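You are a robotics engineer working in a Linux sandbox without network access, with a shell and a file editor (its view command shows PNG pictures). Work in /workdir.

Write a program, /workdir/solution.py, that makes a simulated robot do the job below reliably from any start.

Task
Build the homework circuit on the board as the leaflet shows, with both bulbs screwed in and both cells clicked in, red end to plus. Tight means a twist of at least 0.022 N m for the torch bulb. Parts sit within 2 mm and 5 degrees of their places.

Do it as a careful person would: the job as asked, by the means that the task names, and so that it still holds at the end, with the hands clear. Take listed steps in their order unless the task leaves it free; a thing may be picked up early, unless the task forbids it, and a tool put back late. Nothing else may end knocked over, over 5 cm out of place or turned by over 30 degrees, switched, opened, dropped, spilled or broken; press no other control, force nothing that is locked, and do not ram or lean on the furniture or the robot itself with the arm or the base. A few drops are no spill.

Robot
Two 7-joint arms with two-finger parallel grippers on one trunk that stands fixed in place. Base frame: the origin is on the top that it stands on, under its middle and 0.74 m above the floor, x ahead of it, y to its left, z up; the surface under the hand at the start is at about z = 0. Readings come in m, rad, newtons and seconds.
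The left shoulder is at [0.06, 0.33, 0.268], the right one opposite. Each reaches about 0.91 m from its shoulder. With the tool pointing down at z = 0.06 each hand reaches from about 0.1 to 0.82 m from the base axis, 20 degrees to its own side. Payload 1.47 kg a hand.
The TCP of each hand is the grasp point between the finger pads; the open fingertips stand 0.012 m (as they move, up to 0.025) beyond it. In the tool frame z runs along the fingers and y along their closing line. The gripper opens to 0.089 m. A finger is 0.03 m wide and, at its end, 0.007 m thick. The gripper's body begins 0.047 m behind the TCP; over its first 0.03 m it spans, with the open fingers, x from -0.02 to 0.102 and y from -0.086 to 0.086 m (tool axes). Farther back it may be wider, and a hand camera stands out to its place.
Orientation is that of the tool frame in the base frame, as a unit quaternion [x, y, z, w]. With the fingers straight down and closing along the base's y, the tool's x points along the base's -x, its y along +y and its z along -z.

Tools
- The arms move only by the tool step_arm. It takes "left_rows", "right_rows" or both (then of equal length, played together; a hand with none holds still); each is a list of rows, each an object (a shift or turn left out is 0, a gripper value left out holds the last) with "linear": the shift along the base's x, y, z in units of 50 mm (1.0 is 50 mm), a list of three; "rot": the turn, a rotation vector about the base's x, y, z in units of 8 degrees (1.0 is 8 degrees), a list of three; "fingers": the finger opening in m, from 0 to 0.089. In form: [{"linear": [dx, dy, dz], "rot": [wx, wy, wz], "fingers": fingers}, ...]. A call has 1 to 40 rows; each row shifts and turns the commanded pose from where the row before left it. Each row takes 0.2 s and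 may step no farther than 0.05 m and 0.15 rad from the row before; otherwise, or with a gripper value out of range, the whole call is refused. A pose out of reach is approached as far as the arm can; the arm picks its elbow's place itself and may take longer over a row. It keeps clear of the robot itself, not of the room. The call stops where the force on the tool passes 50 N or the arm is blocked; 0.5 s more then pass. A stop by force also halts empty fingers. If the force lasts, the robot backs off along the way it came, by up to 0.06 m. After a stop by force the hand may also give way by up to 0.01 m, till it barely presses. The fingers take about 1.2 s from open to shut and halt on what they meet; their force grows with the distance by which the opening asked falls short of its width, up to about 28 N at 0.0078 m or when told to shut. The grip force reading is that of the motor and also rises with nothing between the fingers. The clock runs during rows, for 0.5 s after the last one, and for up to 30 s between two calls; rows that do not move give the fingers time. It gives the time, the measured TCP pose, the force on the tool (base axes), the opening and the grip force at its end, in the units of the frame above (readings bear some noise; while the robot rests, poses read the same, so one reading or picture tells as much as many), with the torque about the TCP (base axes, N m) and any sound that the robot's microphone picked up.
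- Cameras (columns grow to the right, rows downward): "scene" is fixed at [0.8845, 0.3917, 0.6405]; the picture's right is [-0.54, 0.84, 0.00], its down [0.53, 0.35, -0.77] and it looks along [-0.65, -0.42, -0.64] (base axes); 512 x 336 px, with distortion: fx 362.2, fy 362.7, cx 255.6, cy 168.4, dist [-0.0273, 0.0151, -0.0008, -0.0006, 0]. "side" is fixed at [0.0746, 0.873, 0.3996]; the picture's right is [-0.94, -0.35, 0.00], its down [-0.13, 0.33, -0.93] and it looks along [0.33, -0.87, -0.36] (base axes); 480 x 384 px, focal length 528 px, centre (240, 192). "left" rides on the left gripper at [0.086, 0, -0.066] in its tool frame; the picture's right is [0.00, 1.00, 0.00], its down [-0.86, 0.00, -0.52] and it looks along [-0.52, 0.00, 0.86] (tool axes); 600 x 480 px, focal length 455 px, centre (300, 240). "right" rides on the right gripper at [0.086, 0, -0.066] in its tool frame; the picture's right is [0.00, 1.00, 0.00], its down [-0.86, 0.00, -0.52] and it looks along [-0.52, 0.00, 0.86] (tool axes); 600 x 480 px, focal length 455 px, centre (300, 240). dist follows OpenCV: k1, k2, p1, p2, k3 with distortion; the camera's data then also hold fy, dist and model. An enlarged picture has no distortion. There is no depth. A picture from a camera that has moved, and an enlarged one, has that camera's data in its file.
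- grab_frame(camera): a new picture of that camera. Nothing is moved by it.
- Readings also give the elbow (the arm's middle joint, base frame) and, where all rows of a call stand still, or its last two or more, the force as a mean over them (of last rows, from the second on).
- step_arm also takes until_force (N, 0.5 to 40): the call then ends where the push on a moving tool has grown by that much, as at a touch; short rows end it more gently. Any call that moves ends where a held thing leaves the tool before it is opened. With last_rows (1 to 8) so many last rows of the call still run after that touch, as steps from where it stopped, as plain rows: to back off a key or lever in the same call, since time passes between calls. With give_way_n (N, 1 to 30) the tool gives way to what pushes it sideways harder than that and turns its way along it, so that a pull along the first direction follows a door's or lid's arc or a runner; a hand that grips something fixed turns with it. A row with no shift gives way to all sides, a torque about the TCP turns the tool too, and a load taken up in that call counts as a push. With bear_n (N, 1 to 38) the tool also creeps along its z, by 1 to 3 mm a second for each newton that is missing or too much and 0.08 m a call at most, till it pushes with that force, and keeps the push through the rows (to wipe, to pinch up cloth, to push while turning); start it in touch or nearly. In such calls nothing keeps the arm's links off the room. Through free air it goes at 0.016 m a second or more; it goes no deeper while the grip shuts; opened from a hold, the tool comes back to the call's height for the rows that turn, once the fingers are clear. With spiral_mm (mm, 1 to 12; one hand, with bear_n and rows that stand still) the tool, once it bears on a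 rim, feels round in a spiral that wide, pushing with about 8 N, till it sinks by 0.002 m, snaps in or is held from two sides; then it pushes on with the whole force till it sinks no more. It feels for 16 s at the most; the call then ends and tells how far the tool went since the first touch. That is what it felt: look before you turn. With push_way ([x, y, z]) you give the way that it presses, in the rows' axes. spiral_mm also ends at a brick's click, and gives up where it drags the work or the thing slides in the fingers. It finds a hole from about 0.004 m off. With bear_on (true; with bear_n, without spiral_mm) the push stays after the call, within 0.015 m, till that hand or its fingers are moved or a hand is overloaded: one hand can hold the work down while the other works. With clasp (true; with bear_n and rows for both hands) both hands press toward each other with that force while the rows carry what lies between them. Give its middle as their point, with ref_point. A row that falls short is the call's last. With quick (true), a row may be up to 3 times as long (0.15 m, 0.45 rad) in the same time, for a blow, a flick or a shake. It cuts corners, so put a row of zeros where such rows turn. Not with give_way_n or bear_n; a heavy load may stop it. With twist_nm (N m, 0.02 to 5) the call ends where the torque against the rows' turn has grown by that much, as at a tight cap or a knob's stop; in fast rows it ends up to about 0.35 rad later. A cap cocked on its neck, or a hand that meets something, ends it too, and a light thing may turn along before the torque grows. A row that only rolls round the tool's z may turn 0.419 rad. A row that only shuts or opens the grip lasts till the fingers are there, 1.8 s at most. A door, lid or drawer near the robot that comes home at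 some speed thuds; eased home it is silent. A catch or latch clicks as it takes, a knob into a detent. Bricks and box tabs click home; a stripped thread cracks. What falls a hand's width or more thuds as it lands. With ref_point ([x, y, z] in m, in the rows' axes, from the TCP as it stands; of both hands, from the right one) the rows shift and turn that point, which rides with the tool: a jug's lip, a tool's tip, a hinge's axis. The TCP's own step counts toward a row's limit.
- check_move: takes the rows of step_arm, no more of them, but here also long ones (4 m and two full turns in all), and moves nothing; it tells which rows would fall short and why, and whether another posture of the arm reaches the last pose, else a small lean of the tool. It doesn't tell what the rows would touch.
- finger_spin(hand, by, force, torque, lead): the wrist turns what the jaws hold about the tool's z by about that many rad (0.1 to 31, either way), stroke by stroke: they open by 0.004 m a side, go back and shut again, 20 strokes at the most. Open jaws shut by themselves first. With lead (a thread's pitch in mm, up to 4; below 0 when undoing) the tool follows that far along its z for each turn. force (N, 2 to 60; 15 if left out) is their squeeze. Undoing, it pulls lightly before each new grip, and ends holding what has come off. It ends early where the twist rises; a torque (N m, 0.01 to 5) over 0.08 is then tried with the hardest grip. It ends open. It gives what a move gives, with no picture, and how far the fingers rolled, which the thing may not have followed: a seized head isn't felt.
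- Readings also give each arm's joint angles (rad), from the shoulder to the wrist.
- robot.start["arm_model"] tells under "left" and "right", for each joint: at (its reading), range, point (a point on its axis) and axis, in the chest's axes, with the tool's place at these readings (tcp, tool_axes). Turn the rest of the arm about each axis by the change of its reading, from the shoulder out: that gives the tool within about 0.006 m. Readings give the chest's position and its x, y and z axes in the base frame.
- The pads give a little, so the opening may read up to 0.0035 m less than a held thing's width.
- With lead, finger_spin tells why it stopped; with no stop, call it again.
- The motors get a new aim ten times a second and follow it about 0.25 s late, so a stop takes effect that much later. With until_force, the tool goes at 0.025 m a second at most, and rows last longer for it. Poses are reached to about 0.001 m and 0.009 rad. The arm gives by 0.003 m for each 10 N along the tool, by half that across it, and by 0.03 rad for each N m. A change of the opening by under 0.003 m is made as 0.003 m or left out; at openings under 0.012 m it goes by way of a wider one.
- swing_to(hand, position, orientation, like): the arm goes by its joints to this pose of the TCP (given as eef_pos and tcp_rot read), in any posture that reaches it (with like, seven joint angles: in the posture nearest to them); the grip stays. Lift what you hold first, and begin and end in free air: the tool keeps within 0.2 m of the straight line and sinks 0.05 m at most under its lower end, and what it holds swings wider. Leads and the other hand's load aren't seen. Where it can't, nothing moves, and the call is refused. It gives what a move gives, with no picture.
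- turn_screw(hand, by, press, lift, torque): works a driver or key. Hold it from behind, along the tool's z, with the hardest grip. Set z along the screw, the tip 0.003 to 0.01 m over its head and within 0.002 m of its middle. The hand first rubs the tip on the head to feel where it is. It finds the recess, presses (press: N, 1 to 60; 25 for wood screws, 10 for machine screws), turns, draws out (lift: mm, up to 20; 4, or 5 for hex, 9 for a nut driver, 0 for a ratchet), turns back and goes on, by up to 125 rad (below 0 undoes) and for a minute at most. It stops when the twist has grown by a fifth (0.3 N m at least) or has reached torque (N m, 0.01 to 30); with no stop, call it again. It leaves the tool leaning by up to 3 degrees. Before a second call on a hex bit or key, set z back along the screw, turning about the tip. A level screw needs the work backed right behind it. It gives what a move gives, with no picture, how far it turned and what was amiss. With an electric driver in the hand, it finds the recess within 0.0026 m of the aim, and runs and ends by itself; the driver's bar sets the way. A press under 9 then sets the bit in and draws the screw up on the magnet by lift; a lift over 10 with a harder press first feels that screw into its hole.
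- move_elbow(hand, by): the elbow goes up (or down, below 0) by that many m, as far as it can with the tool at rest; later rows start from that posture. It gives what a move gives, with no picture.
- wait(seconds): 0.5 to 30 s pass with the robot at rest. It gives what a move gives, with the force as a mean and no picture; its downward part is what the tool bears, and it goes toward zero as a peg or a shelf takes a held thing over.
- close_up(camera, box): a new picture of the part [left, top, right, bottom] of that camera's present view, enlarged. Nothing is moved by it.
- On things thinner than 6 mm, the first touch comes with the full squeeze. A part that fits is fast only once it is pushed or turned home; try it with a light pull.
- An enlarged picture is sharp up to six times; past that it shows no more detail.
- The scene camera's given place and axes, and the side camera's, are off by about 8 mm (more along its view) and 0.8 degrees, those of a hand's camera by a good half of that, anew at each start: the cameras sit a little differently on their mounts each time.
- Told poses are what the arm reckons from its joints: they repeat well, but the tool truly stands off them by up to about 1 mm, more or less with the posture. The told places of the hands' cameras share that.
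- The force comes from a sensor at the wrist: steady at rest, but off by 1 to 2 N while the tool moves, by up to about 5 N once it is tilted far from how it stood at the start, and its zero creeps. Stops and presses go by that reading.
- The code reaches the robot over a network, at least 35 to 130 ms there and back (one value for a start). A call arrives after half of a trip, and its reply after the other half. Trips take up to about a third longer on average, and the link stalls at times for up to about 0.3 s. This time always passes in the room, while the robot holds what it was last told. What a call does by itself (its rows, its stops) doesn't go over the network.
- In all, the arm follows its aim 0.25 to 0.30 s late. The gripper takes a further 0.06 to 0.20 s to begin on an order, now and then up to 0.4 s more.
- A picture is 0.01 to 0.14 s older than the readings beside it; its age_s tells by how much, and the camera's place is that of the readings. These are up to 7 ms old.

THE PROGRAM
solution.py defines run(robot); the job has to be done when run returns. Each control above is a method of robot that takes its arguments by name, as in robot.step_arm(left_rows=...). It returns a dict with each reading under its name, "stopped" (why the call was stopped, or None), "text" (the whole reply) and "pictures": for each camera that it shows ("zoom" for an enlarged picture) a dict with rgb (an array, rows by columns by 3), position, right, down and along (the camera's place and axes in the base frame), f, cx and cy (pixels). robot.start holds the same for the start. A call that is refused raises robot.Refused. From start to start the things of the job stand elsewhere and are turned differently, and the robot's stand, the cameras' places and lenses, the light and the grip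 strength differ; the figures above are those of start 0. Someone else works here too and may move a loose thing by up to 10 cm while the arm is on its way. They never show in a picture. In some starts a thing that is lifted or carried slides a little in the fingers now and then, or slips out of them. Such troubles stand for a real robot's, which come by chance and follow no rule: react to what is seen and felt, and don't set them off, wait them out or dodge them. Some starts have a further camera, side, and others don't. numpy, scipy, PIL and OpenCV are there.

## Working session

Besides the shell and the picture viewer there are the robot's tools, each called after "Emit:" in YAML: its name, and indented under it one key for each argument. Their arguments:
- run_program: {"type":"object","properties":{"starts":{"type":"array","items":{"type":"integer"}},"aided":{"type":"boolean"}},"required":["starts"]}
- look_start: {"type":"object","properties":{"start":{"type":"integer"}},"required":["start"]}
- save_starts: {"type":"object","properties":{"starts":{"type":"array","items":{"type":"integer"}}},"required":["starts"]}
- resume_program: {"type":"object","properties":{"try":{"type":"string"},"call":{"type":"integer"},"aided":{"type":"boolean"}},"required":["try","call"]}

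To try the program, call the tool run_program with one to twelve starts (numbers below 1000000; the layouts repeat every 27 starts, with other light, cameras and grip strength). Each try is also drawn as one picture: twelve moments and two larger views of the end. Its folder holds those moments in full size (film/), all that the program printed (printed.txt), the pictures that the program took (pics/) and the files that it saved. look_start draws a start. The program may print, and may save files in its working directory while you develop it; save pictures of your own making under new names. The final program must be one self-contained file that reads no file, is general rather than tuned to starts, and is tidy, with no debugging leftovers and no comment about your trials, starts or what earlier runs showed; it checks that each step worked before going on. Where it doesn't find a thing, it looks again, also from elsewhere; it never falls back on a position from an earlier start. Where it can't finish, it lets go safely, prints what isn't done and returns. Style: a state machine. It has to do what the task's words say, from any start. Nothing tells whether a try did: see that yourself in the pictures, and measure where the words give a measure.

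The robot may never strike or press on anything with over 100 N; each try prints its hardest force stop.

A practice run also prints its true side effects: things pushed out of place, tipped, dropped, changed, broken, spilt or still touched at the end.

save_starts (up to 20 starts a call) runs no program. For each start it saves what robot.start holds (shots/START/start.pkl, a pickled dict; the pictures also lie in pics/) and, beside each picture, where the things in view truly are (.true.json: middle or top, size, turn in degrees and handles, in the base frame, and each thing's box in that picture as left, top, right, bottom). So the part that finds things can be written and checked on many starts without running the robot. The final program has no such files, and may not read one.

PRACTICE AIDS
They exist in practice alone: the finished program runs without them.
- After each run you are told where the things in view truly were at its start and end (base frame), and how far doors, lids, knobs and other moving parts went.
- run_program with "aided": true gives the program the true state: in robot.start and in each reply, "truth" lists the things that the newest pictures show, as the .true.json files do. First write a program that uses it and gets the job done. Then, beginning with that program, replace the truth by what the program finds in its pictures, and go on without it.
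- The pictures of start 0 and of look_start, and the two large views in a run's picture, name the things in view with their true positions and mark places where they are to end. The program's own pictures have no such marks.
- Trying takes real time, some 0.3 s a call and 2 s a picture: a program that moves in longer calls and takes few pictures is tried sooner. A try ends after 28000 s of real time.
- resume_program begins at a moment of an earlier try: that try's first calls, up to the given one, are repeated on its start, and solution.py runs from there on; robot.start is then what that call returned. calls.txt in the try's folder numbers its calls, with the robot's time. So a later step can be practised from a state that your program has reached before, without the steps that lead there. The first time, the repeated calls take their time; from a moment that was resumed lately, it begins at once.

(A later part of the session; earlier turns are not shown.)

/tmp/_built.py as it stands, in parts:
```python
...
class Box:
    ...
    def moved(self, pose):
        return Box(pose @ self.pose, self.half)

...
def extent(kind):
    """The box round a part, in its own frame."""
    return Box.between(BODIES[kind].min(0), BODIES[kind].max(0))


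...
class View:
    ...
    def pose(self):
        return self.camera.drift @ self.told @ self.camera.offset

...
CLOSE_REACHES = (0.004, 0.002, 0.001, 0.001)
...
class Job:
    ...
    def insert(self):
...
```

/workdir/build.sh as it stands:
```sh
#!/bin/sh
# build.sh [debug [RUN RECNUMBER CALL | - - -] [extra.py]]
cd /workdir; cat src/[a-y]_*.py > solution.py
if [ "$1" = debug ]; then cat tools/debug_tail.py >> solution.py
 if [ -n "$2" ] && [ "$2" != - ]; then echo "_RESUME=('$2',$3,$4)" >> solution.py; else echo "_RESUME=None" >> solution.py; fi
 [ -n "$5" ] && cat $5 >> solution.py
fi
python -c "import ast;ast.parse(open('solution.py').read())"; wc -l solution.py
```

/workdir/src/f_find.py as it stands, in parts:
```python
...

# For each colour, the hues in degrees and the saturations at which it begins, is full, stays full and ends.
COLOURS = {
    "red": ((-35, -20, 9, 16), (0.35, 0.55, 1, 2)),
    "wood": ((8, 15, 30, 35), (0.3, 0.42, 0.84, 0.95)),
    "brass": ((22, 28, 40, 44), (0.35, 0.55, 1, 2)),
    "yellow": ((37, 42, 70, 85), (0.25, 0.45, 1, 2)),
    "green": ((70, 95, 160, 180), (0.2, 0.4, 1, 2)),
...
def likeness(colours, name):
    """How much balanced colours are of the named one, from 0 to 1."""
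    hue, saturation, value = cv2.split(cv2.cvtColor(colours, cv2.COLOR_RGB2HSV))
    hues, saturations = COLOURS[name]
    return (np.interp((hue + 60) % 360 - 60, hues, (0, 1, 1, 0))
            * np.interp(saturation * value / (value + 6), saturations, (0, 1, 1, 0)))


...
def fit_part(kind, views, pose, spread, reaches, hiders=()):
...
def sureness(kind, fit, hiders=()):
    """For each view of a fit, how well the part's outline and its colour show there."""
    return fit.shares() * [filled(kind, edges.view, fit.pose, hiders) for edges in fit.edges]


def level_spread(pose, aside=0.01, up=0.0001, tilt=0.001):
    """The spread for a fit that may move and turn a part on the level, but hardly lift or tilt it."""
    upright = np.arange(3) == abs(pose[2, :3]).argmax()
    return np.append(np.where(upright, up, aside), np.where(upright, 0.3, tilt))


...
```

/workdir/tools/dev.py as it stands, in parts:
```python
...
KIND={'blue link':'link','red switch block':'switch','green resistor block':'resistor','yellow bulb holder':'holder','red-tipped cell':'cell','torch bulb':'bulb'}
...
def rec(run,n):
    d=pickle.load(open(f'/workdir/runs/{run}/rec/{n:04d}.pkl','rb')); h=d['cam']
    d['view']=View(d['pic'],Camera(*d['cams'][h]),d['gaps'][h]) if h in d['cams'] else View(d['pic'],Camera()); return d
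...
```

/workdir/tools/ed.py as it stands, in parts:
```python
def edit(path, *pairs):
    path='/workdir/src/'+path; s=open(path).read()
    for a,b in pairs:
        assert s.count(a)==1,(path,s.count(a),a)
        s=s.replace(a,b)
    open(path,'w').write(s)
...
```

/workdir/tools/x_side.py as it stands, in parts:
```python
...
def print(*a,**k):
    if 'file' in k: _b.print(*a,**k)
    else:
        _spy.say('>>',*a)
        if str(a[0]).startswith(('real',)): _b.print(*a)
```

```bash
cd /workdir && ls runs/026_start35/rec | wc -l; ls runs/025_start43/rec | wc -l; (time python tools/fallfind.py) > /tmp/ff0.txt 2>&1; grep -c . /tmp/ff0.txt; grep holder /tmp/ff0.txt | cut -c1-170; tail -4 /tmp/ff0.txt
```

```text
125
34
39
33.2 holder   t90  | wide: [-1  0  1] tilt  87 0.2s | close: [0 0 1] tilt  88 sure 0.97 0.96 marks [0.97 0.5  0.94 0.08]
38.1 holder   t90  | wide: NONE 0.3s

real	0m31.393s
user	0m30.566s
sys	0m1.235s
```

```bash
cd /workdir && cat tools/ed.py; R=$(ls runs | grep -E '^(025|027|032|033)_' | tr '\n' ' '); time python tools/survfind.py n $R > /tmp/sf0.txt 2>&1; cat /tmp/sf0.txt | cut -c1-150
```

```text
def edit(path, *pairs):
    path='/workdir/src/'+path; s=open(path).read()
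    for a,b in pairs:
        assert s.count(a)==1,(path,s.count(a),a)
        s=s.replace(a,b)
    open(path,'w').write(s)
def between(path,a,b,new):
    path='/workdir/src/'+path; s=open(path).read(); i=s.index(a); j=s.index(b,i) if b else len(s); open(path,'w').write(s[:i]+new+s[j:])
025_start43 views 24 found 13 8s  
025_start44 views 24 found 13 2s  
025_start45 views 24 found 13 10s  
025_start46 views 24 found 13 2s  
025_start47 views 24 found 13 7s  
025_start48 views 24 found 13 10s  [('holder', np.float64(3.4), 178, False), ('cell', np.float64(3.7), -1, False)]
025_start49 views 24 found 13 3s  
025_start50 views 24 found 13 2s  
025_start51 views 32 found 13 9s  [('switch', np.float64(8.2), -179, False), ('resistor', np.float64(3.5), -179, False), ('holder', np.float64(7.3), -
025_start52 views 24 found 13 2s  
025_start53 views 24 found 13 2s  
025_start54 views 24 found 13 8s  [('resistor', np.float64(3.2), -180, False)]
027_start43 views 24 found 13 8s  
027_start44 views 24 found 13 2s  
027_start46 views 24 found 13 3s  
027_start47 views 24 found 13 9s  
027_start48 views 24 found 13 8s  
027_start51 views 24 found 13 6s  [('resistor', np.float64(3.5), 180, False), ('link', np.float64(3.3), 0, False), ('link', np.float64(3.7), 1, False)
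032_start114 views 24 found 13 13s  
032_start115 views 24 found 13 8s  
032_start117 views 24 found 13 9s  
032_start120 views 24 found 13 2s  
033_start114 views 24 found 13 13s  
033_start117 views 24 found 13 10s  
real	2m37.139s
user	2m36.646s
sys	0m1.052s
```

```bash
cd /workdir && python - <<'E'
import sys; sys.path.insert(0,'tools')
from ed import *
edit('f_find.py',
('''# For each colour, the hues in degrees and the saturations at which it begins, is full, stays full and ends.
''','''# For each colour, the hues in degrees and the saturations at which it begins, is full, stays full and ends.
# Yellow turns amber on a face that is lit by way of the table.
'''),
('''    "yellow": ((37''','''    "amber": ((24, 29, 70, 85), (0.74, 0.82, 1, 2)),
    "yellow": ((37'''),
('''    hues, saturations = COLOURS[name]
    return (np.interp((hue + 60) % 360 - 60, hues, (0, 1, 1, 0))
            * np.interp(saturation * value / (value + 6), saturations, (0, 1, 1, 0)))
''','''    bands = [COLOURS[name]] + [COLOURS["amber"]] * (name == "yellow")
    return np.max([np.interp((hue + 60) % 360 - 60, hues, (0, 1, 1, 0))
                   * np.interp(saturation * value / (value + 6), saturations, (0, 1, 1, 0))
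                   for hues, saturations in bands], axis=0)
'''))
E
./build.sh; cat > /tmp/y3.py <<'E'
import sys; sys.path.insert(0,'/workdir/tools')
from dev import *
import dev
for run in ('032_start114','032_start115','032_start117','032_start120','033_start114','033_start117'):
    out=[]
    for f in sorted(glob.glob(f'/workdir/runs/{run}/rec/0*.pkl')):
        d=rec(run,int(f[-8:-4]))
        if d['state']!='approach' or d['part'][0]!='holder': continue
        v=d['view']; p=d['part'][1]; t=min((x for x in d['truth'] if KIND.get(x['name'])=='holder'),key=lambda x:np.linalg.norm(x['centre']-p[:3,3]))
        s=''
        for band in (((24,29,70,85),(3,4,5,6)),((24,29,70,85),(.74,.82,1,2))):
            COLOURS['amber']=band
            fit=fit_part('holder',[v],p,level_spread(p),CLOSE_REACHES)
            s+=' %.2f(%.1f)'%(sureness('holder',fit)[0],np.linalg.norm((extent('holder').moved(fit.pose).pose[:3,3]-t['centre'])[:2])*1000)
        out.append(s)
    print(run,' |'.join(out))
E
python /tmp/y3.py; python tools/fallfind.py > /tmp/ff1.txt; diff <(sed 's/ [0-9.]*s / /;s/ [0-9.]*s$//' /tmp/ff0.txt) <(sed 's/ [0-9.]*s / /;s/ [0-9.]*s$//' /tmp/ff1.txt)
```

```text
2356 solution.py
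032_start114  0.85(0.7) 0.98(0.6) | 0.96(0.7) 0.95(0.8) | 0.95(1.1) 0.94(1.1)
032_start115  0.81(0.8) 0.92(0.8) | 0.92(0.3) 0.94(0.2) | 0.96(0.2) 0.94(0.4) | 0.99(0.8) 0.99(0.8) | 0.93(0.6) 0.92(0.7)
032_start117  0.94(0.2) 0.93(0.2) | 0.92(0.5) 0.91(0.5) | 0.96(0.8) 0.97(0.8)
032_start120  0.85(1.4) 0.96(1.4) | 0.95(0.8) 0.94(0.8) | 0.84(1.5) 0.95(1.5)
033_start114  0.95(0.7) 0.97(0.7) | 1.00(1.0) 0.96(1.0) | 0.97(1.0) 0.97(1.0) | 0.98(0.2) 0.98(0.2) | 0.46(0.3) 0.93(0.3) | 0.97(0.5) 0.97(0.5) | 0.98(0.7) 0.98(0.7) | 0.95(0.7) 0.95(0.7) | 0.91(0.5) 0.91(0.5) | 0.99(0.6) 0.99(0.6) | 0.93(1.0) 0.94(1.0) | 0.94(0.9) 0.94(1.0) | 0.93(0.9) 0.95(0.9)
033_start117  0.92(0.9) 0.94(0.9) | 0.99(0.5) 0.99(0.5) | 0.51(0.5) 0.91(0.6) | 0.75(0.5) 0.94(0.5) | 0.91(0.8) 0.92(0.8) | 0.45(0.5) 0.73(0.6) | 0.94(0.5) 0.94(0.5) | 0.94(0.4) 0.94(0.4) | 0.95(0.3) 0.95(0.2) | 0.95(0.6) 0.96(0.6) | 0.47(0.6) 0.97(0.6)
4c4
< 33.2 holder   t90  | wide: [-1  0  1] tilt  87 | close: [0 0 1] tilt  88 sure 0.97 0.96 marks [0.97 0.5  0.94 0.08]
---
> 33.2 holder   t90  | wide: [-1  0  1] tilt  87 | close: [0 0 1] tilt  90 sure 0.93 0.93 marks [0.98 0.51 0.93 0.09]
37,40d36
< 
< real	0m31.393s
< user	0m30.566s
< sys	0m1.235s
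```

```bash
cd /workdir && R=$(ls runs | grep -E '^(025|027|032|033)_' | tr '\n' ' '); time python tools/survfind.py n $R > /tmp/sf1.txt 2>&1; cat /tmp/sf1.txt | cut -c1-150
```

```text
025_start43 views 24 found 13 9s  
025_start44 views 24 found 13 2s  
025_start45 views 24 found 13 11s  
025_start46 views 24 found 13 4s  
025_start47 views 24 found 13 8s  
025_start48 views 24 found 13 10s  [('cell', np.float64(3.7), -1, False)]
025_start49 views 24 found 13 4s  
025_start50 views 24 found 13 2s  
025_start51 views 32 found 13 11s  [('switch', np.float64(8.2), -179, False), ('resistor', np.float64(3.5), -179, False), ('holder', np.float64(6.7), 
025_start52 views 24 found 13 2s  
025_start53 views 24 found 13 2s  
025_start54 views 24 found 13 9s  [('resistor', np.float64(3.2), -180, False)]
027_start43 views 24 found 13 8s  
027_start44 views 24 found 13 2s  
027_start46 views 24 found 13 3s  
027_start47 views 24 found 13 10s  
027_start48 views 24 found 13 9s  
027_start51 views 24 found 13 6s  [('resistor', np.float64(3.5), 180, False), ('link', np.float64(3.3), 0, False), ('link', np.float64(3.7), 1, False)
032_start114 views 24 found 13 14s  
032_start115 views 24 found 13 8s  
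032_start117 views 24 found 13 9s  
032_start120 views 24 found 13 2s  
033_start114 views 24 found 13 13s  
033_start117 views 24 found 13 9s  
real	2m48.680s
user	2m48.353s
sys	0m0.844s
```

```bash
cd /workdir; cut -c1-130 /tmp/ff1.txt; cat tools/x_slip.py; cat tools/story.sh
```

```text
30.0 switch   t90  | wide: [0 0 1] tilt  90 0.7s | close: [0 0 0] tilt  90 sure 0.84 0.84 marks [0.98 0.05 0.92 0.47]
33.0 switch   t90  | wide: [0 0 0] tilt  89 0.9s | close: [0 0 0] tilt  89 sure 0.93 0.92 marks [0.99 0.06 0.91 0.48]
33.1 resistor t0   | wide: NONE 1.2s
33.2 holder   t90  | wide: [-1  0  1] tilt  87 0.3s | close: [0 0 1] tilt  90 sure 0.93 0.93 marks [0.98 0.51 0.93 0.09]
33.3 link     t27  | wide: [-1 -2 -2] tilt  29 0.6s | close: [-1 -2 -3] tilt  20 sure 0.69 0.65 marks [0.76 0.3  0.58 0.22]
33.4 link     t162 | wide: [ 0 -1  0] tilt 164 0.7s | close: [ 0 -1 -1] tilt 163 sure 0.97 0.96 marks [0.98 0.48 0.56 0.47]
34.0 switch   t90  | wide: [ 0 -1  0] tilt  92 0.8s | close: [ 0 -1  0] tilt  90 sure 0.96 0.97 marks [0.99 0.04 0.92 0.47]
34.1 resistor t90  | wide: [ 0 -1  0] tilt  90 0.2s | close: [-1 -1  0] tilt  90 sure 0.94 0.95 marks [1.   0.51 0.93 0.08]
34.2 link     t90  | wide: [ 0 -1 -2] tilt  90 0.2s | close: [ 0 -1  0] tilt  91 sure 0.95 0.95 marks [0.99 0.46 0.91 0.04]
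35.0 resistor t90  | wide: [1 1 0] tilt  98 0.7s | close: [0 1 0] tilt  89 sure 0.83 0.84 marks [0.99 0.44 0.93 0.02]
35.1 link     t0   | wide: [-1  1  0] tilt   0 0.2s | close: [-1  1  0] tilt   0 sure 1.00 0.99 marks [0.98 0.04 0.56 0.05]
35.2 link     t121 | wide: [-1  1  1] tilt 120 0.4s | close: [-1  1  1] tilt 120 sure 0.98 0.98 marks [0.99 0.15 0.85 0.49]
35.3 link     t180 | wide: [-1  1  0] tilt 180 0.5s | close: [-1  1  0] tilt 180 sure 0.98 0.98 marks [0.99 0.46 0.57 0.47]
35.4 cell     t168 | wide: [0 1 0] tilt   0 0.3s | close: [0 1 0] tilt   0 sure 0.94 0.95 marks 
35.5 cell     t125 | wide: [-2  1  0] tilt   0 0.1s | close: [-2  1  0] tilt   0 sure 0.98 0.98 marks 
35.6 bulb     t93  | wide: [-1  1 -1] tilt   4 1.6s | close: [-1  1  0] tilt   4 sure 0.93 0.94 marks 
35.7 bulb     t93  | wide: [-1  1 -1] tilt   3 4.2s | close: [-1  1 -1] tilt   3 sure 0.87 0.89 marks 
36.0 switch   t90  | wide: [-1 -1  2] tilt  87 0.9s | close: [ 0 -1  0] tilt  90 sure 0.81 0.85 marks [0.98 0.48 0.89 0.07]
36.1 resistor t0   | wide: [ 0 -1  2] tilt   2 0.6s | close: [ 0 -1  0] tilt   0 sure 0.93 0.93 marks [0.97 0.06 0.56 0.04]
36.2 link     t0   | wide: [-1 -1  0] tilt   0 0.2s | close: [-1 -1  0] tilt   0 sure 0.97 0.97 marks [0.98 0.06 0.58 0.05]
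36.3 link     t0   | wide: NONE 0.4s
36.4 link     t0   | wide: [ 0 -1  0] tilt   2 0.6s | close: [ 0 -1  0] tilt   1 sure 0.97 0.97 marks [0.97 0.01 0.53 0.06]
38.0 resistor t90  | wide: [ 0  0 -1] tilt  91 0.6s | close: [0 0 0] tilt  90 sure 0.86 0.85 marks [0.99 0.03 0.93 0.45]
38.1 holder   t90  | wide: NONE 0.3s
38.2 link     t0   | wide: [ 0 -1 -2] tilt   1 0.5s | close: [ 0 -1 -1] tilt   0 sure 0.92 0.92 marks [0.93 0.08 0.5  0.06]
38.3 link     t180 | wide: [ 0 -1  0] tilt 180 0.2s | close: [ 0 -1  0] tilt 180 sure 1.00 1.00 marks [1.   0.45 0.55 0.5 ]
39.0 link     t90  | wide: [0 1 0] tilt  89 0.6s | close: [0 1 0] tilt  89 sure 0.93 0.90 marks [1.   0.46 0.91 0.04]
39.1 link     t90  | wide: [0 0 0] tilt  92 0.5s | close: [ 0  0 -1] tilt  92 sure 0.88 0.87 marks [0.99 0.48 0.91 0.07]
39.2 link     t180 | wide: [ 0  1 -2] tilt 178 0.6s | close: [ 0  1 -1] tilt 179 sure 0.91 0.90 marks [0.95 0.48 0.53 0.49]
39.3 link     t90  | wide: NONE 0.8s
39.4 cell     t141 | wide: NONE 0.1s
39.5 bulb     t93  | wide: NONE 4.6s
39.6 bulb     t93  | wide: [1 1 0] tilt   3 0.1s | close: [1 1 0] tilt   3 sure 1.00 0.99 marks 
53.0 resistor t90  | wide: [ 0  0 -1] tilt  90 0.6s | close: [ 1  0 -2] tilt  89 sure 0.90 0.87 marks [0.99 0.46 0.93 0.04]
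53.1 link     t90  | wide: [1 1 0] tilt  90 0.5s | close: [1 1 0] tilt  90 sure 1.00 0.99 marks [0.98 0.5  0.94 0.04]
53.2 link     t90  | wide: [2 1 0] tilt  90 0.7s | close: [1 1 0] tilt  90 sure 0.97 0.95 marks [0.98 0.47 0.92 0.06]
# practice scenario: let parts fall while they are carried, and recover for real
_rng=None; _count=Counter()
def _carry(self,_old=Job.carry):
    global _rng
    _rng=_rng or np.random.default_rng(int(self.room.board[0,3]*1e7)%100000)
    kind=self.move.part.kind; arm=self.arm
    if self.misses==0 and self.setbacks<3 and sum(_count.values())<5 and _count[self.slot]==0 and _rng.random()<{'link':0.25}.get(kind,0.35):
        _count[self.slot]+=1
        nodes=arm.route(self.move.place.hover); s=min(_rng.uniform(0.3,1.15),1)*(len(nodes)-1); i=min(int(s),len(nodes)-2)
        arm.travel(nodes[i]+(nodes[i+1]-nodes[i])*(s-i))
        _spy.say('FALL',kind,np.round((arm.tool@self.hold)[:3,3],3))
        arm.set_fingers(arm.gap+0.012); arm.set_fingers(0.006)
        raise Trouble('forced fall')
    return _old(self)
_carry.__name__='carry'; Job.carry=_carry
import builtins as _b
def print(*a,**k):
    if 'file' in k: _b.print(*a,**k)
    else:
        _spy.say('>>',*a)
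        if str(a[0]).startswith(('not ','giving','real')): _b.print(*a)
def _choose(self,_old=Job.choose):
    return self.finish if _tm.time()-_spy.t0>3600 else _old(self)
_choose.__name__='choose'; Job.choose=_choose
#!/bin/sh
# story.sh RUN [from [to]]
grep -n "== approach\|== shove\|>>\|FALL" /workdir/runs/$1/log.txt | awk -F: -v a=${2:-0} -v b=${3:-99999} '$1>=a && $1<=b' | sed "s/Grip(yaw=/(/; s/ lean=//; s/ offset=//; s/, shallow=False//; s/, shallow=True/,S/; s/, room=0.0045//; s/, room=0.0028/,n/; s/== approach t=[0-9]* //; s/left/l/; s/right (/r (/; s/; the commanded.*//; s/  */ /g; s/-> \[.*//" | grep -v "forced fall\|has slipped out\|not done" | cut -c1-${W:-130}
```

```bash
cd /workdir && ./build.sh debug && cp -r src /tmp/src_034
```

```text
2458 solution.py
```

Emit:
run_program:
  starts: [135,136,137,138,139,140,141,142,143,144]
  aided: false

```text
start 135: the program ran to its end; ended at 1250 s after 754 calls; force stops 0; side effects: none; picture: runs/034_start135/film.png
truly, at the start (base frame, m): blue link middle [0.18, 0.007, 0.008], turned -61.0 degrees; blue link middle [0.042, 0.211, 0.008], turned 93.0 degrees; blue link middle [0.201, 0.198, 0.008], turned 33.0 degrees; blue link middle [0.301, 0.331, 0.008], turned -48.0 degrees; blue link middle [0.118, 0.219, 0.008], turned -60.0 degrees; red switch block middle [0.221, -0.195, 0.014], turned 41.0 degrees; green resistor block middle [0.441, 0.348, 0.011], turned -178.0 degrees; yellow bulb holder middle [0.183, -0.261, 0.013], turned 175.0 degrees; yellow bulb holder middle [0.444, -0.121, 0.013], turned 27.0 degrees; torch bulb middle [0.475, -0.297, 0.007], turned -112.0 degrees; red-tipped cell middle [0.122, -0.102, 0.007], turned 180.0 degrees; torch bulb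 middle [0.477, -0.138, 0.008], turned -158.0 degrees; red-tipped cell middle [0.191, -0.071, 0.007], turned -132.0 degrees; wooden push knob middle [0.365, 0.425, 0.017], turned -90.0 degrees; circuit leaflet middle [0.603, 0.043, 0.133], turned -90.0 degrees; rubber buffer middle [0.3, 0.425, 0.007], turned -90.0 degrees
truly, at the end (base frame, m): blue link middle [0.315, 0.09, 0.02], turned -90.0 degrees; blue link middle [0.35, -0.085, 0.02], turned 0.0 degrees; blue link middle [0.28, 0.055, 0.02], turned 0.0 degrees; blue link middle [0.35, 0.125, 0.02], turned 180.0 degrees; blue link middle [0.315, -0.05, 0.02], turned -90.0 degrees; red switch block middle [0.385, -0.05, 0.026], turned 90.0 degrees; green resistor block middle [0.28, -0.015, 0.023], turned 0.0 degrees; yellow bulb holder middle [0.245, 0.02, 0.025], turned 90.0 degrees; yellow bulb holder middle [0.315, 0.019, 0.025], turned -91.0 degrees; torch bulb middle [0.245, 0.02, 0.043], turned 69.0 degrees; red-tipped cell middle [0.385, 0.02, 0.023], turned -90.0 degrees; torch bulb middle [0.315, 0.019, 0.043], turned 133.0 degrees; red-tipped cell middle [0.385, 0.09, 0.023], turned -90.0 degrees; steel barrel middle [0.245, 0.515, 0.045], turned -90.0 degrees; red crossbar middle [0.212, 0.87, 0.007], turned -90.0 degrees
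carry: there is no clear way for the arm
carry: there is no clear way for the arm
the bulb is not where it was
the bulb is not where it was
approach: there is no room for the fingers at the bulb
real 1291 s, 754 calls, 122 pictures

start 136: the program ran to its end; ended at 1300 s after 805 calls; force stops 0; side effects: none; picture: runs/034_start136/film.png
truly, at the start (base frame, m): blue link middle [0.285, 0.689, 0.008], turned 175.0 degrees; blue link middle [0.327, 0.753, 0.008], turned 59.0 degrees; blue link middle [0.286, 0.634, 0.008], turned 173.0 degrees; blue link middle [0.365, 0.632, 0.008], turned 166.0 degrees; blue link middle [0.144, 0.572, 0.008], turned -48.0 degrees; red switch block middle [0.185, 0.447, 0.014], turned -115.0 degrees; green resistor block middle [0.252, 0.589, 0.011], turned 15.0 degrees; yellow bulb holder middle [0.157, 0.347, 0.013], turned 81.0 degrees; yellow bulb holder middle [0.244, 0.055, 0.013], turned 110.0 degrees; torch bulb middle [0.086, 0.135, 0.007], turned -134.0 degrees; red-tipped cell middle [0.324, 0.021, 0.007], turned -106.0 degrees; torch bulb middle [0.228, 0.117, 0.007], turned -109.0 degrees; red-tipped cell middle [0.251, 0.214, 0.007], turned 111.0 degrees; white plug middle [0.559, 0.01, 0.005], turned 0.0 degrees; orange seal ring middle [0.228, 0.82, 0.004], turned -90.0 degrees; steel barrel middle [0.245, 0.915, 0.045], turned -90.0 degrees
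truly, at the end (base frame, m): blue link middle [0.281, 0.455, 0.02], turned -180.0 degrees; blue link middle [0.351, 0.525, 0.02], turned 0.0 degrees; blue link middle [0.315, 0.35, 0.02], turned 90.0 degrees; blue link middle [0.316, 0.489, 0.02], turned -90.0 degrees; blue link middle [0.35, 0.315, 0.02], turned 180.0 degrees; red switch block middle [0.385, 0.35, 0.026], turned -91.0 degrees; green resistor block middle [0.28, 0.385, 0.023], turned 0.0 degrees; yellow bulb holder middle [0.245, 0.42, 0.025], turned 91.0 degrees; yellow bulb holder middle [0.315, 0.42, 0.025], turned -90.0 degrees; torch bulb middle [0.315, 0.42, 0.043], turned 29.0 degrees; red-tipped cell middle [0.385, 0.42, 0.023], turned -90.0 degrees; torch bulb middle [0.245, 0.42, 0.043], turned 110.0 degrees; red-tipped cell middle [0.385, 0.49, 0.023], turned -90.0 degrees; orange seal ring middle [0.228, 0.82, 0.004], turned -90.0 degrees; steel barrel middle [0.245, 0.915, 0.045], turned -90.0 degrees; rubber buffer middle [0.3, 0.825, 0.007], turned -90.0 degrees
carry: the left arm did not get to where it was sent: stopped (left hand): the held thing left the tool; the commanded pose is now the measured one
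the switch has slipped out of the fingers
real 1380 s, 805 calls, 137 pictures

start 137: the program ran to its end; ended at 1061 s after 644 calls; force stops 0; side effects: none; picture: runs/034_start137/film.png
truly, at the start (base frame, m): blue link middle [0.11, 0.207, 0.008], turned 60.0 degrees; blue link middle [0.453, 0.194, 0.008], turned 77.0 degrees; blue link middle [0.146, 0.031, 0.008], turned 177.0 degrees; blue link middle [0.017, 0.223, 0.008], turned 95.0 degrees; blue link middle [0.209, 0.213, 0.008], turned -171.0 degrees; red switch block middle [0.557, -0.281, 0.014], turned 85.0 degrees; green resistor block middle [0.387, 0.232, 0.011], turned 112.0 degrees; yellow bulb holder middle [0.26, -0.346, 0.013], turned -160.0 degrees; yellow bulb holder middle [0.154, -0.253, 0.013], turned -44.0 degrees; torch bulb middle [0.461, 0.087, 0.007], turned -39.0 degrees; red-tipped cell middle [0.308, -0.187, 0.007], turned 90.0 degrees; torch bulb middle [0.296, -0.246, 0.007], turned -96.0 degrees; red-tipped cell middle [0.173, -0.142, 0.007], turned 151.0 degrees; circuit leaflet middle [0.601, -0.023, 0.133], turned -88.0 degrees; white piston middle [0.34, 0.515, 0.066], turned -90.0 degrees; wooden push knob middle [0.365, 0.425, 0.017], turned -90.0 degrees
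truly, at the end (base frame, m): blue link middle [0.315, -0.05, 0.02], turned -90.0 degrees; blue link middle [0.315, 0.089, 0.02], turned -90.0 degrees; blue link middle [0.35, 0.125, 0.02], turned 0.0 degrees; blue link middle [0.35, -0.085, 0.02], turned -180.0 degrees; blue link middle [0.28, 0.055, 0.02], turned 180.0 degrees; red switch block middle [0.385, -0.05, 0.026], turned -90.0 degrees; green resistor block middle [0.28, -0.015, 0.023], turned 0.0 degrees; yellow bulb holder middle [0.315, 0.02, 0.025], turned 89.0 degrees; yellow bulb holder middle [0.245, 0.02, 0.025], turned 91.0 degrees; torch bulb middle [0.315, 0.02, 0.043], turned -34.0 degrees; red-tipped cell middle [0.385, 0.02, 0.023], turned -90.0 degrees; torch bulb middle [0.245, 0.02, 0.043], turned -68.0 degrees; red-tipped cell middle [0.385, 0.09, 0.023], turned -90.0 degrees; steel barrel middle [0.245, 0.515, 0.045], turned -90.0 degrees; red crossbar middle [0.212, 0.87, 0.007], turned -90.0 degrees
the fingers did not get hold of the holder
real 1114 s, 644 calls, 111 pictures

start 138: the program ran to its end; ended at 1202 s after 700 calls; force stops 0; side effects: none; picture: runs/034_start138/film.png
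truly, at the start (base frame, m): blue link middle [0.558, 0.244, 0.008], turned 107.0 degrees; blue link middle [0.403, 0.165, 0.008], turned 102.0 degrees; blue link middle [0.148, -0.04, 0.008], turned 106.0 degrees; blue link middle [0.21, 0.173, 0.008], turned 61.0 degrees; blue link middle [0.16, -0.12, 0.008], turned 179.0 degrees; red switch block middle [0.129, -0.188, 0.014], turned 71.0 degrees; green resistor block middle [0.204, 0.097, 0.011], turned 151.0 degrees; yellow bulb holder middle [0.51, -0.35, 0.013], turned 21.0 degrees; yellow bulb holder middle [0.289, -0.457, 0.013], turned -129.0 degrees; torch bulb middle [0.434, -0.216, 0.007], turned -164.0 degrees; red-tipped cell middle [0.221, -0.389, 0.007], turned 48.0 degrees; torch bulb middle [0.195, -0.215, 0.007], turned 110.0 degrees; red-tipped cell middle [0.335, -0.298, 0.009], turned 162.0 degrees; circuit leaflet middle [0.571, -0.057, 0.133], turned -91.0 degrees; bulb and cell rack middle [0.397, -0.321, 0.007], turned -86.0 degrees; wooden push knob middle [0.365, 0.325, 0.017], turned -90.0 degrees
truly, at the end (base frame, m): blue link middle [0.315, -0.15, 0.02], turned 90.0 degrees; blue link middle [0.28, -0.045, 0.02], turned -180.0 degrees; blue link middle [0.315, -0.01, 0.02], turned -90.0 degrees; blue link middle [0.35, -0.185, 0.02], turned 180.0 degrees; blue link middle [0.35, 0.025, 0.02], turned -180.0 degrees; red switch block middle [0.385, -0.15, 0.026], turned -90.0 degrees; green resistor block middle [0.28, -0.115, 0.023], turned 0.0 degrees; yellow bulb holder middle [0.315, -0.08, 0.025], turned 89.0 degrees; yellow bulb holder middle [0.245, -0.08, 0.025], turned -90.0 degrees; torch bulb middle [0.245, -0.08, 0.043], turned -152.0 degrees; red-tipped cell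 middle [0.385, -0.01, 0.023], turned -90.0 degrees; torch bulb middle [0.315, -0.08, 0.043], turned -110.0 degrees; red-tipped cell middle [0.385, -0.08, 0.023], turned -90.0 degrees
the fingers did not get hold of the link
screw: there is no clear way for the arm
real 1291 s, 699 calls, 112 pictures

start 139: the program ran to its end; ended at 1141 s after 673 calls; force stops 0; side effects: none; picture: runs/034_start139/film.png
truly, at the start (base frame, m): blue link middle [0.195, 0.096, 0.008], turned 9.0 degrees; blue link middle [0.389, 0.133, 0.008], turned 19.0 degrees; blue link middle [0.362, 0.257, 0.008], turned 63.0 degrees; blue link middle [0.283, 0.237, 0.008], turned -106.0 degrees; blue link middle [0.169, -0.027, 0.008], turned 69.0 degrees; red switch block middle [0.175, -0.236, 0.014], turned -160.0 degrees; green resistor block middle [0.306, 0.112, 0.011], turned -47.0 degrees; yellow bulb holder middle [0.439, -0.369, 0.013], turned 170.0 degrees; yellow bulb holder middle [0.153, -0.145, 0.013], turned 7.0 degrees; torch bulb middle [0.311, -0.259, 0.007], turned -120.0 degrees; red-tipped cell middle [0.574, -0.36, 0.007], turned 169.0 degrees; torch bulb middle [0.338, -0.35, 0.012], turned 79.0 degrees; red-tipped cell middle [0.239, -0.386, 0.007], turned 146.0 degrees; bulb and cell rack middle [0.336, -0.347, 0.007], turned -83.0 degrees; circuit leaflet middle [0.589, -0.074, 0.133], turned -81.0 degrees; wooden push knob middle [0.365, 0.325, 0.017], turned -90.0 degrees
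truly, at the end (base frame, m): blue link middle [0.35, -0.185, 0.02], turned -180.0 degrees; blue link middle [0.28, -0.045, 0.02], turned -180.0 degrees; blue link middle [0.35, 0.025, 0.02], turned 179.0 degrees; blue link middle [0.315, -0.01, 0.02], turned -90.0 degrees; blue link middle [0.315, -0.15, 0.02], turned 90.0 degrees; red switch block middle [0.385, -0.151, 0.026], turned 90.0 degrees; green resistor block middle [0.28, -0.115, 0.023], turned 0.0 degrees; yellow bulb holder middle [0.245, -0.08, 0.025], turned -89.0 degrees; yellow bulb holder middle [0.315, -0.08, 0.025], turned -91.0 degrees; torch bulb middle [0.315, -0.08, 0.043], turned -35.0 degrees; red-tipped cell middle [0.385, -0.08, 0.023], turned -90.0 degrees; torch bulb middle [0.245, -0.08, 0.043], turned 106.0 degrees; red-tipped cell middle [0.385, -0.01, 0.023], turned -90.0 degrees; red crossbar middle [0.212, 0.77, 0.007], turned -90.0 degrees; pillar block middle [0.325, 0.722, 0.013], turned 0.0 degrees; white filling horn middle [0.311, 0.807, 0.013], turned -90.0 degrees
real 1212 s, 673 calls, 108 pictures

start 140: the program ran to its end; ended at 1614 s after 987 calls; force stops 0; side effects: none; picture: runs/034_start140/film.png
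truly, at the start (base frame, m): blue link middle [0.429, 0.035, 0.008], turned -91.0 degrees; blue link middle [0.1, -0.085, 0.008], turned 84.0 degrees; blue link middle [0.407, 0.222, 0.008], turned -90.0 degrees; blue link middle [0.137, 0.096, 0.008], turned -179.0 degrees; blue link middle [0.167, 0.036, 0.008], turned -18.0 degrees; red switch block middle [0.262, -0.437, 0.014], turned 143.0 degrees; green resistor block middle [0.195, 0.145, 0.011], turned -102.0 degrees; yellow bulb holder middle [0.211, -0.317, 0.013], turned -12.0 degrees; yellow bulb holder middle [0.103, -0.199, 0.013], turned -58.0 degrees; torch bulb middle [0.197, -0.171, 0.007], turned -18.0 degrees; red-tipped cell middle [0.491, -0.4, 0.007], turned -169.0 degrees; torch bulb middle [0.412, -0.397, 0.007], turned -63.0 degrees; red-tipped cell middle [0.152, -0.131, 0.007], turned -50.0 degrees; bulb and cell rack middle [0.395, -0.323, 0.007], turned -90.0 degrees; circuit leaflet middle [0.597, -0.023, 0.133], turned -82.0 degrees; wooden push knob middle [0.365, 0.325, 0.017], turned -90.0 degrees
truly, at the end (base frame, m): blue link middle [0.35, -0.185, 0.02], turned 0.0 degrees; blue link middle [0.315, -0.15, 0.02], turned 90.0 degrees; blue link middle [0.28, -0.045, 0.02], turned 0.0 degrees; blue link middle [0.35, 0.025, 0.02], turned -180.0 degrees; blue link middle [0.315, -0.01, 0.02], turned -90.0 degrees; red switch block middle [0.385, -0.15, 0.026], turned -90.0 degrees; green resistor block middle [0.28, -0.115, 0.023], turned -180.0 degrees; yellow bulb holder middle [0.315, -0.08, 0.025], turned -89.0 degrees; yellow bulb holder middle [0.245, -0.08, 0.025], turned -91.0 degrees; torch bulb middle [0.315, -0.08, 0.043], turned 52.0 degrees; red-tipped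 cell middle [0.385, -0.01, 0.023], turned -90.0 degrees; torch bulb middle [0.245, -0.08, 0.043], turned 109.0 degrees; red-tipped cell middle [0.385, -0.08, 0.023], turned -90.0 degrees
carry: there is no clear way for the arm
carry: there is no clear way for the arm
carry: there is no clear way for the arm
carry: there is no clear way for the arm
approach: there is no clear way for the arm
carry: there is no clear way for the arm
carry: there is no clear way for the arm
the fingers did not get hold of the bulb
the fingers did not get hold of the bulb
the fingers did not get hold of the bulb
the fingers did not get hold of the bulb
real 1655 s, 987 calls, 155 pictures

start 141: the program ran to its end; ended at 1302 s after 753 calls; force stops 0; side effects: none; picture: runs/034_start141/film.png
truly, at the start (base frame, m): blue link middle [0.339, 0.318, 0.008], turned -167.0 degrees; blue link middle [0.551, 0.264, 0.008], turned 153.0 degrees; blue link middle [0.173, 0.258, 0.008], turned 80.0 degrees; blue link middle [0.444, 0.374, 0.008], turned 167.0 degrees; blue link middle [0.128, 0.142, 0.008], turned 134.0 degrees; red switch block middle [0.148, 0.053, 0.014], turned 162.0 degrees; green resistor block middle [0.416, 0.189, 0.011], turned 155.0 degrees; yellow bulb holder middle [0.254, -0.167, 0.013], turned -9.0 degrees; yellow bulb holder middle [0.08, -0.145, 0.013], turned 123.0 degrees; torch bulb middle [0.556, -0.303, 0.007], turned 88.0 degrees; torch bulb middle [0.232, -0.25, 0.007], turned -110.0 degrees; red-tipped cell middle [0.159, -0.166, 0.007], turned 7.0 degrees; circuit leaflet middle [0.571, -0.035, 0.133], turned -91.0 degrees; bulb and cell rack middle [0.395, -0.223, 0.007], turned -90.0 degrees; wooden push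 knob middle [0.365, 0.425, 0.017], turned -90.0 degrees; rubber buffer middle [0.3, 0.425, 0.007], turned -90.0 degrees
truly, at the end (base frame, m): blue link middle [0.35, 0.125, 0.02], turned 179.0 degrees; blue link middle [0.28, 0.055, 0.02], turned -1.0 degrees; blue link middle [0.35, -0.085, 0.02], turned 0.0 degrees; blue link middle [0.315, 0.09, 0.02], turned -90.0 degrees; blue link middle [0.315, -0.05, 0.02], turned -90.0 degrees; red switch block middle [0.385, -0.05, 0.026], turned -90.0 degrees; green resistor block middle [0.28, -0.015, 0.023], turned 0.0 degrees; yellow bulb holder middle [0.315, 0.019, 0.025], turned -90.0 degrees; yellow bulb holder middle [0.245, 0.02, 0.025], turned -89.0 degrees; torch bulb middle [0.245, 0.02, 0.043], turned -67.0 degrees; red-tipped cell middle [0.385, 0.09, 0.023], turned -90.0 degrees; torch bulb middle [0.315, 0.019, 0.043], turned -34.0 degrees; red-tipped cell middle [0.385, 0.02, 0.023], turned -90.0 degrees; steel barrel middle [0.245, 0.515, 0.045], turned -90.0 degrees
approach: there is no clear way for the arm
carry: the left arm does not keep to its route
carry: the left arm does not keep to its route
real 1381 s, 753 calls, 111 pictures

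start 142: the program ran to its end; ended at 1444 s after 863 calls; force stops 0; side effects: none; picture: runs/034_start142/film.png
truly, at the start (base frame, m): blue link middle [0.352, 0.201, 0.008], turned 4.0 degrees; blue link middle [0.307, 0.301, 0.008], turned 142.0 degrees; blue link middle [0.118, 0.218, 0.008], turned -110.0 degrees; blue link middle [0.444, 0.347, 0.008], turned -95.0 degrees; blue link middle [0.169, 0.325, 0.008], turned -102.0 degrees; red switch block middle [0.156, 0.015, 0.014], turned -65.0 degrees; green resistor block middle [0.364, 0.273, 0.011], turned -87.0 degrees; yellow bulb holder middle [0.305, -0.303, 0.013], turned -91.0 degrees; yellow bulb holder middle [0.168, 0.111, 0.013], turned 123.0 degrees; torch bulb middle [0.576, -0.263, 0.007], turned 36.0 degrees; red-tipped cell middle [0.127, -0.189, 0.007], turned 81.0 degrees; torch bulb middle [0.493, -0.278, 0.007], turned -123.0 degrees; red-tipped cell middle [0.288, -0.202, 0.007], turned -122.0 degrees; wooden push knob middle [0.365, 0.425, 0.017], turned -90.0 degrees; rubber buffer middle [0.3, 0.425, 0.007], turned -90.0 degrees; circuit leaflet middle [0.588, 0.106, 0.133], turned -95.0 degrees
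truly, at the end (base frame, m): blue link middle [0.315, 0.09, 0.02], turned -91.0 degrees; blue link middle [0.35, 0.125, 0.02], turned 180.0 degrees; blue link middle [0.315, -0.05, 0.02], turned -90.0 degrees; blue link middle [0.28, 0.055, 0.02], turned -179.0 degrees; blue link middle [0.35, -0.085, 0.02], turned 180.0 degrees; red switch block middle [0.385, -0.05, 0.026], turned -90.0 degrees; green resistor block middle [0.28, -0.015, 0.023], turned 180.0 degrees; yellow bulb holder middle [0.315, 0.02, 0.025], turned 89.0 degrees; yellow bulb holder middle [0.245, 0.02, 0.025], turned 90.0 degrees; torch bulb middle [0.245, 0.02, 0.043], turned -145.0 degrees; red-tipped cell middle [0.385, 0.09, 0.023], turned -90.0 degrees; torch bulb middle [0.315, 0.02, 0.043], turned -32.0 degrees; red-tipped cell middle [0.385, 0.02, 0.023], turned -90.0 degrees; steel barrel middle [0.245, 0.515, 0.045], turned -90.0 degrees
carry: the right arm did not get to where it was sent: stopped (right hand): the held thing left the tool; the commanded pose is now the measured one
the switch has slipped out of the fingers
real 1485 s, 861 calls, 139 pictures

start 143: the program ran to its end; ended at 1210 s after 748 calls; force stops 0; side effects: none; picture: runs/034_start143/film.png
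truly, at the start (base frame, m): blue link middle [0.163, 0.008, 0.008], turned 42.0 degrees; blue link middle [0.391, 0.272, 0.008], turned 28.0 degrees; blue link middle [0.197, 0.336, 0.008], turned -145.0 degrees; blue link middle [0.22, 0.275, 0.008], turned -179.0 degrees; blue link middle [0.142, 0.151, 0.008], turned 23.0 degrees; red switch block middle [0.116, 0.068, 0.014], turned 3.0 degrees; green resistor block middle [0.458, 0.292, 0.011], turned 60.0 degrees; yellow bulb holder middle [0.125, -0.133, 0.013], turned -99.0 degrees; yellow bulb holder middle [0.222, -0.269, 0.013], turned 141.0 degrees; torch bulb middle [0.228, -0.188, 0.007], turned 164.0 degrees; red-tipped cell middle [0.18, -0.077, 0.007], turned 147.0 degrees; torch bulb middle [0.486, -0.093, 0.007], turned -103.0 degrees; red-tipped cell middle [0.442, -0.033, 0.007], turned -117.0 degrees; bulb and cell rack middle [0.395, -0.173, 0.007], turned -90.0 degrees; circuit leaflet middle [0.616, 0.036, 0.133], turned -91.0 degrees; wooden push knob middle [0.365, 0.475, 0.017], turned -90.0 degrees
truly, at the end (base frame, m): blue link middle [0.35, 0.175, 0.02], turned 0.0 degrees; blue link middle [0.35, -0.035, 0.02], turned 0.0 degrees; blue link middle [0.315, 0.0, 0.02], turned 90.0 degrees; blue link middle [0.315, 0.14, 0.02], turned -90.0 degrees; blue link middle [0.28, 0.105, 0.02], turned 0.0 degrees; red switch block middle [0.385, 0.0, 0.026], turned 90.0 degrees; green resistor block middle [0.28, 0.035, 0.023], turned -1.0 degrees; yellow bulb holder middle [0.315, 0.07, 0.025], turned 91.0 degrees; yellow bulb holder middle [0.245, 0.07, 0.025], turned 91.0 degrees; torch bulb middle [0.315, 0.07, 0.043], turned 10.0 degrees; red-tipped cell middle [0.385, 0.14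, 0.023], turned -90.0 degrees; torch bulb middle [0.245, 0.07, 0.043], turned 70.0 degrees; red-tipped cell middle [0.385, 0.07, 0.023], turned -89.0 degrees; steel barrel middle [0.245, 0.565, 0.045], turned -90.0 degrees; white piston middle [0.34, 0.565, 0.066], turned -90.0 degrees
carry: the right arm did not get to where it was sent: stopped (right hand): the held thing left the tool; the commanded pose is now the measured one
the link has slipped out of the fingers
real 1234 s, 748 calls, 123 pictures

start 144: the program ran to its end; ended at 1320 s after 782 calls; force stops 0; side effects: none; picture: runs/034_start144/film.png
truly, at the start (base frame, m): blue link middle [0.107, 0.063, 0.008], turned 44.0 degrees; blue link middle [0.369, 0.275, 0.008], turned -152.0 degrees; blue link middle [0.072, 0.178, 0.008], turned -127.0 degrees; blue link middle [0.381, 0.215, 0.008], turned 169.0 degrees; blue link middle [0.16, 0.238, 0.008], turned 66.0 degrees; red switch block middle [0.246, -0.14, 0.014], turned -65.0 degrees; green resistor block middle [0.296, 0.331, 0.011], turned 8.0 degrees; yellow bulb holder middle [0.106, -0.244, 0.013], turned -3.0 degrees; yellow bulb holder middle [0.082, -0.055, 0.013], turned -177.0 degrees; torch bulb middle [0.186, -0.126, 0.007], turned -87.0 degrees; red-tipped cell middle [0.064, -0.196, 0.007], turned -140.0 degrees; torch bulb middle [0.564, -0.19, 0.007], turned -79.0 degrees; red-tipped cell middle [0.361, -0.078, 0.007], turned 25.0 degrees; wooden push knob middle [0.315, 0.475, 0.017], turned -90.0 degrees; circuit leaflet middle [0.557, 0.115, 0.133], turned -87.0 degrees; rubber buffer middle [0.25, 0.475, 0.007], turned -90.0 degrees
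truly, at the end (base frame, m): blue link middle [0.23, 0.105, 0.02], turned 0.0 degrees; blue link middle [0.3, 0.175, 0.02], turned 0.0 degrees; blue link middle [0.265, 0.0, 0.02], turned 90.0 degrees; blue link middle [0.265, 0.14, 0.02], turned 90.0 degrees; blue link middle [0.3, -0.035, 0.02], turned 0.0 degrees; red switch block middle [0.335, 0.0, 0.026], turned 90.0 degrees; green resistor block middle [0.23, 0.035, 0.023], turned 0.0 degrees; yellow bulb holder middle [0.195, 0.07, 0.025], turned -89.0 degrees; yellow bulb holder middle [0.265, 0.069, 0.025], turned 90.0 degrees; torch bulb middle [0.265, 0.069, 0.043], turned 11.0 degrees; red-tipped cell middle [0.335, 0.07, 0.023], turned -90.0 degrees; torch bulb middle [0.195, 0.07, 0.043], turned -69.0 degrees; red-tipped cell middle [0.335, 0.14, 0.023], turned -90.0 degrees; steel barrel middle [0.195, 0.565, 0.045], turned -90.0 degrees; white piston middle [0.29, 0.565, 0.066], turned -90.0 degrees
approach: there is no clear way for the arm
real 1370 s, 782 calls, 116 pictures
```

```bash
cd /workdir; for s in 135 140 141; do echo "--- $s"; tools/story.sh 034_start$s; done; cat tools/lg.sh
```

```text
--- 135
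58:switch l (0,0,0.0) slot cost 0.3 [ 0.221 -0.196 0.008] 
94:resistor l (180,0,0.0) slot cost 0.5 [0.442 0.347 0.008] 
131:holder l (0,0,0.0) slot cost 0.8 [ 0.444 -0.122 0.008] 
166:holder l (180,-30,0.0) slot cost 1.7 [ 0.183 -0.262 0.008] 
201:link r (0,0,0.0) slot cost 0.4 [0.301 0.33 0.008] 
238:link r (0,0,0.0) slot cost 0.5 [0.181 0.006 0.008] 
273:link r (0,30,0.0) slot cost 1.4 [0.201 0.197 0.008] 
308:link l (180,-30,0.0) slot cost 2.5 [0.119 0.218 0.008] 
343:link r (180,-15,0.0) slot cost 2.6 [0.042 0.21 0.008] 
358:>> carry: there is no clear way for the arm
362:>> carry: there is no clear way for the arm
374:link r (180,-15,0.0) slot cost 2.8 [0.042 0.211 0.008] 
409:cell l (0,0,0.0) slot cost 1.1 [ 0.122 -0.103 0.007] 
453:cell l (180,0,-0.006) slot cost 1.5 [ 0.191 -0.072 0.007] 
497:bulb l (270,0,-0.011) TABLE cost 1.9 [ 0.479 -0.144 0.007] 
517:bulb l (180,50,0.0) slot cost 2.2 [ 0.46 -0.041 0.008] 
522:>> the bulb is not where it was
539:bulb l (180,50,0.0) slot cost 3.4 [ 0.454 -0.039 0.007] 
580:bulb r (90,-15,0.0) TABLE cost 3.2 [ 0.48 -0.302 0.007] 
586:>> the bulb is not where it was
602:bulb r (180,0,0.0,n) TABLE cost 7.3 [ 0.576 -0.273 0.007] 
623:bulb r (180,50,0.0) slot cost 3.3 [ 0.46 -0.041 0.008] 
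628:>> approach: there is no room for the fingers at the bulb
631:bulb l (0,0,0.0) TABLE cost 0.6 [ 0.461 -0.04 0.008] 
653:bulb l (180,50,0.0) slot cost 3.2 [ 0.46 -0.021 0.008] 
716:>> real 1291 s, 754 calls, 122 pictures
--- 140
54:switch r (180,0,0.0) slot cost 2.5 [ 0.263 -0.437 0.008] 
90:resistor r (180,0,0.0) slot cost 0.7 [0.196 0.145 0.008] 
125:holder l (0,-15,0.0) slot cost 2.3 [ 0.103 -0.198 0.008] 
138:>> carry: there is no clear way for the arm
142:>> carry: there is no clear way for the arm
154:holder l (0,-15,0.0) slot cost 1.7 [ 0.102 -0.199 0.008] 
169:>> carry: there is no clear way for the arm
173:>> carry: there is no clear way for the arm
186:holder r (0,30,0.0) slot cost 3.2 [ 0.211 -0.317 0.008] 
189:>> approach: there is no clear way for the arm
192:holder l (180,-15,-0.006) slot cost 3.3 [ 0.211 -0.317 0.008] 
227:holder l (0,-15,0.0) slot cost 1.8 [ 0.102 -0.198 0.008] 
241:>> carry: there is no clear way for the arm
245:>> carry: there is no clear way for the arm
257:holder l (0,-15,0.0) slot cost 1.9 [ 0.102 -0.197 0.008] 
294:link r (180,0,0.0) slot cost 0.4 [0.137 0.096 0.008] 
331:link r (180,0,0.0) slot cost 0.5 [0.167 0.037 0.008] 
368:link l (0,0,0.0) slot cost 0.6 [0.408 0.223 0.008] 
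404:link l (180,0,0.006) slot cost 2.7 [ 0.101 -0.084 0.008] 
439:link l (270,0,0.006) TABLE cost 1.2 [0.429 0.035 0.008] 
459:link l (0,0,0.0) slot cost 0.3 [ 0.46 -0.06 0.008] 
494:cell l (180,0,0.0) slot cost 1.0 [ 0.153 -0.131 0.007] 
537:cell r (0,-15,-0.006) TABLE cost 3.0 [ 0.492 -0.401 0.007] 
558:cell l (180,0,0.0) slot cost 1.0 [ 0.46 -0.14 0.007] 
603:bulb l (120,24,-0.004,n) TABLE cost 4.3 [ 0.201 -0.166 0.007] 
638:bulb r (180,55,0.0) slot cost 2.3 [0.161 0.001 0.007] 
679:bulb r (0,36,0.0,n) TABLE cost 5.5 [ 0.409 -0.402 0.007] 
688:>> the fingers did not get hold of the bulb
706:bulb r (210,-12,0.0,n) TABLE cost 6.3 [ 0.408 -0.402 0.007] 
714:>> the fingers did not get hold of the bulb
732:bulb r (180,-36,0.0,n) TABLE cost 6.8 [ 0.408 -0.402 0.007] 
740:>> the fingers did not get hold of the bulb
758:bulb r (15,50,0.0,n) TABLE cost 6.9 [ 0.408 -0.402 0.007] 
766:>> the fingers did not get hold of the bulb
785:bulb r (225,-12,-0.004,n) TABLE cost 7.5 [ 0.408 -0.402 0.007] 
820:bulb l (0,0,0.0) TABLE cost 0.5 [ 0.464 -0.211 0.007] 
840:bulb r (180,50,0.0) slot cost 2.3 [ 0.46 -0.14 0.008] 
904:>> real 1655 s, 987 calls, 155 pictures
--- 141
58:switch r (180,0,0.0) slot cost 0.6 [0.149 0.053 0.008] 
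94:resistor r (0,0,0.0) slot cost 0.4 [0.417 0.189 0.008] 
129:holder l (0,0,0.0) slot cost 0.4 [ 0.254 -0.167 0.008] 
166:holder l (180,0,0.0) slot cost 3.0 [ 0.081 -0.145 0.008] 
169:>> approach: there is no clear way for the arm
172:holder l (270,-15,0.0) TABLE cost 1.4 [ 0.081 -0.145 0.008] 
192:holder l (0,0,0.0) slot cost 0.6 [ 0.16 -0.04 0.008] 
228:link r (0,0,0.0) slot cost 0.5 [0.34 0.318 0.008] 
264:link l (180,-15,0.0) slot cost 1.2 [0.445 0.374 0.011] 
287:>> carry: the l arm does not keep to its route
299:>> carry: the l arm does not keep to its route
311:link l (180,0,0.006) slot cost 1.2 [0.445 0.373 0.009] 
347:link l (0,0,-0.006) slot cost 1.0 [0.552 0.264 0.008] 
382:link r (0,15,0.0) slot cost 1.5 [0.129 0.142 0.008] 
418:link r (0,-30,0.0) slot cost 3.1 [0.174 0.258 0.008] 
453:cell l (90,15,0.0) TABLE cost 1.3 [ 0.159 -0.166 0.007] 
474:cell l (0,0,0.0) slot cost 1.2 [ 0.16 -0.04 0.007] 
517:cell r (0,-30,0.0) TABLE cost 5.1 [ 0.172 -0.376 0.007] 
537:cell l (0,0,0.0) slot cost 1.1 [ 0.28 -0.16 0.007] 
580:bulb l (90,-15,0.0) TABLE cost 1.9 [ 0.237 -0.254 0.007] 
600:bulb l (180,55,0.0) slot cost 2.3 [ 0.28 -0.16 0.008] 
641:bulb r (0,36,0.0,n) TABLE cost 3.6 [ 0.552 -0.301 0.007] 
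662:bulb l (180,55,0.0) slot cost 1.9 [0.34 0.2 0.008] 
724:>> real 1381 s, 753 calls, 111 pictures
#!/bin/sh
# lg.sh run from to : short log
sed -n "${2:-1},${3:-9999}p" /workdir/runs/$1/log.txt | grep -v "^[0-9]* grab_frame\|step_arm . [12]  " | sed "s/step_arm //; s/'until_force'/uf/; s/; the commanded pose.*row's line[^h]*//; s/stopped in row/STOP/; s/(left hand): //; s/(right hand): //; s/the force on the tool changed by as much as was asked/force/; s/Grip(yaw=/G(/; s/lean=//; s/offset=//; s/, shallow=False//; s/False/F/g; s/True/T/g" | cut -c1-${W:-200}
```

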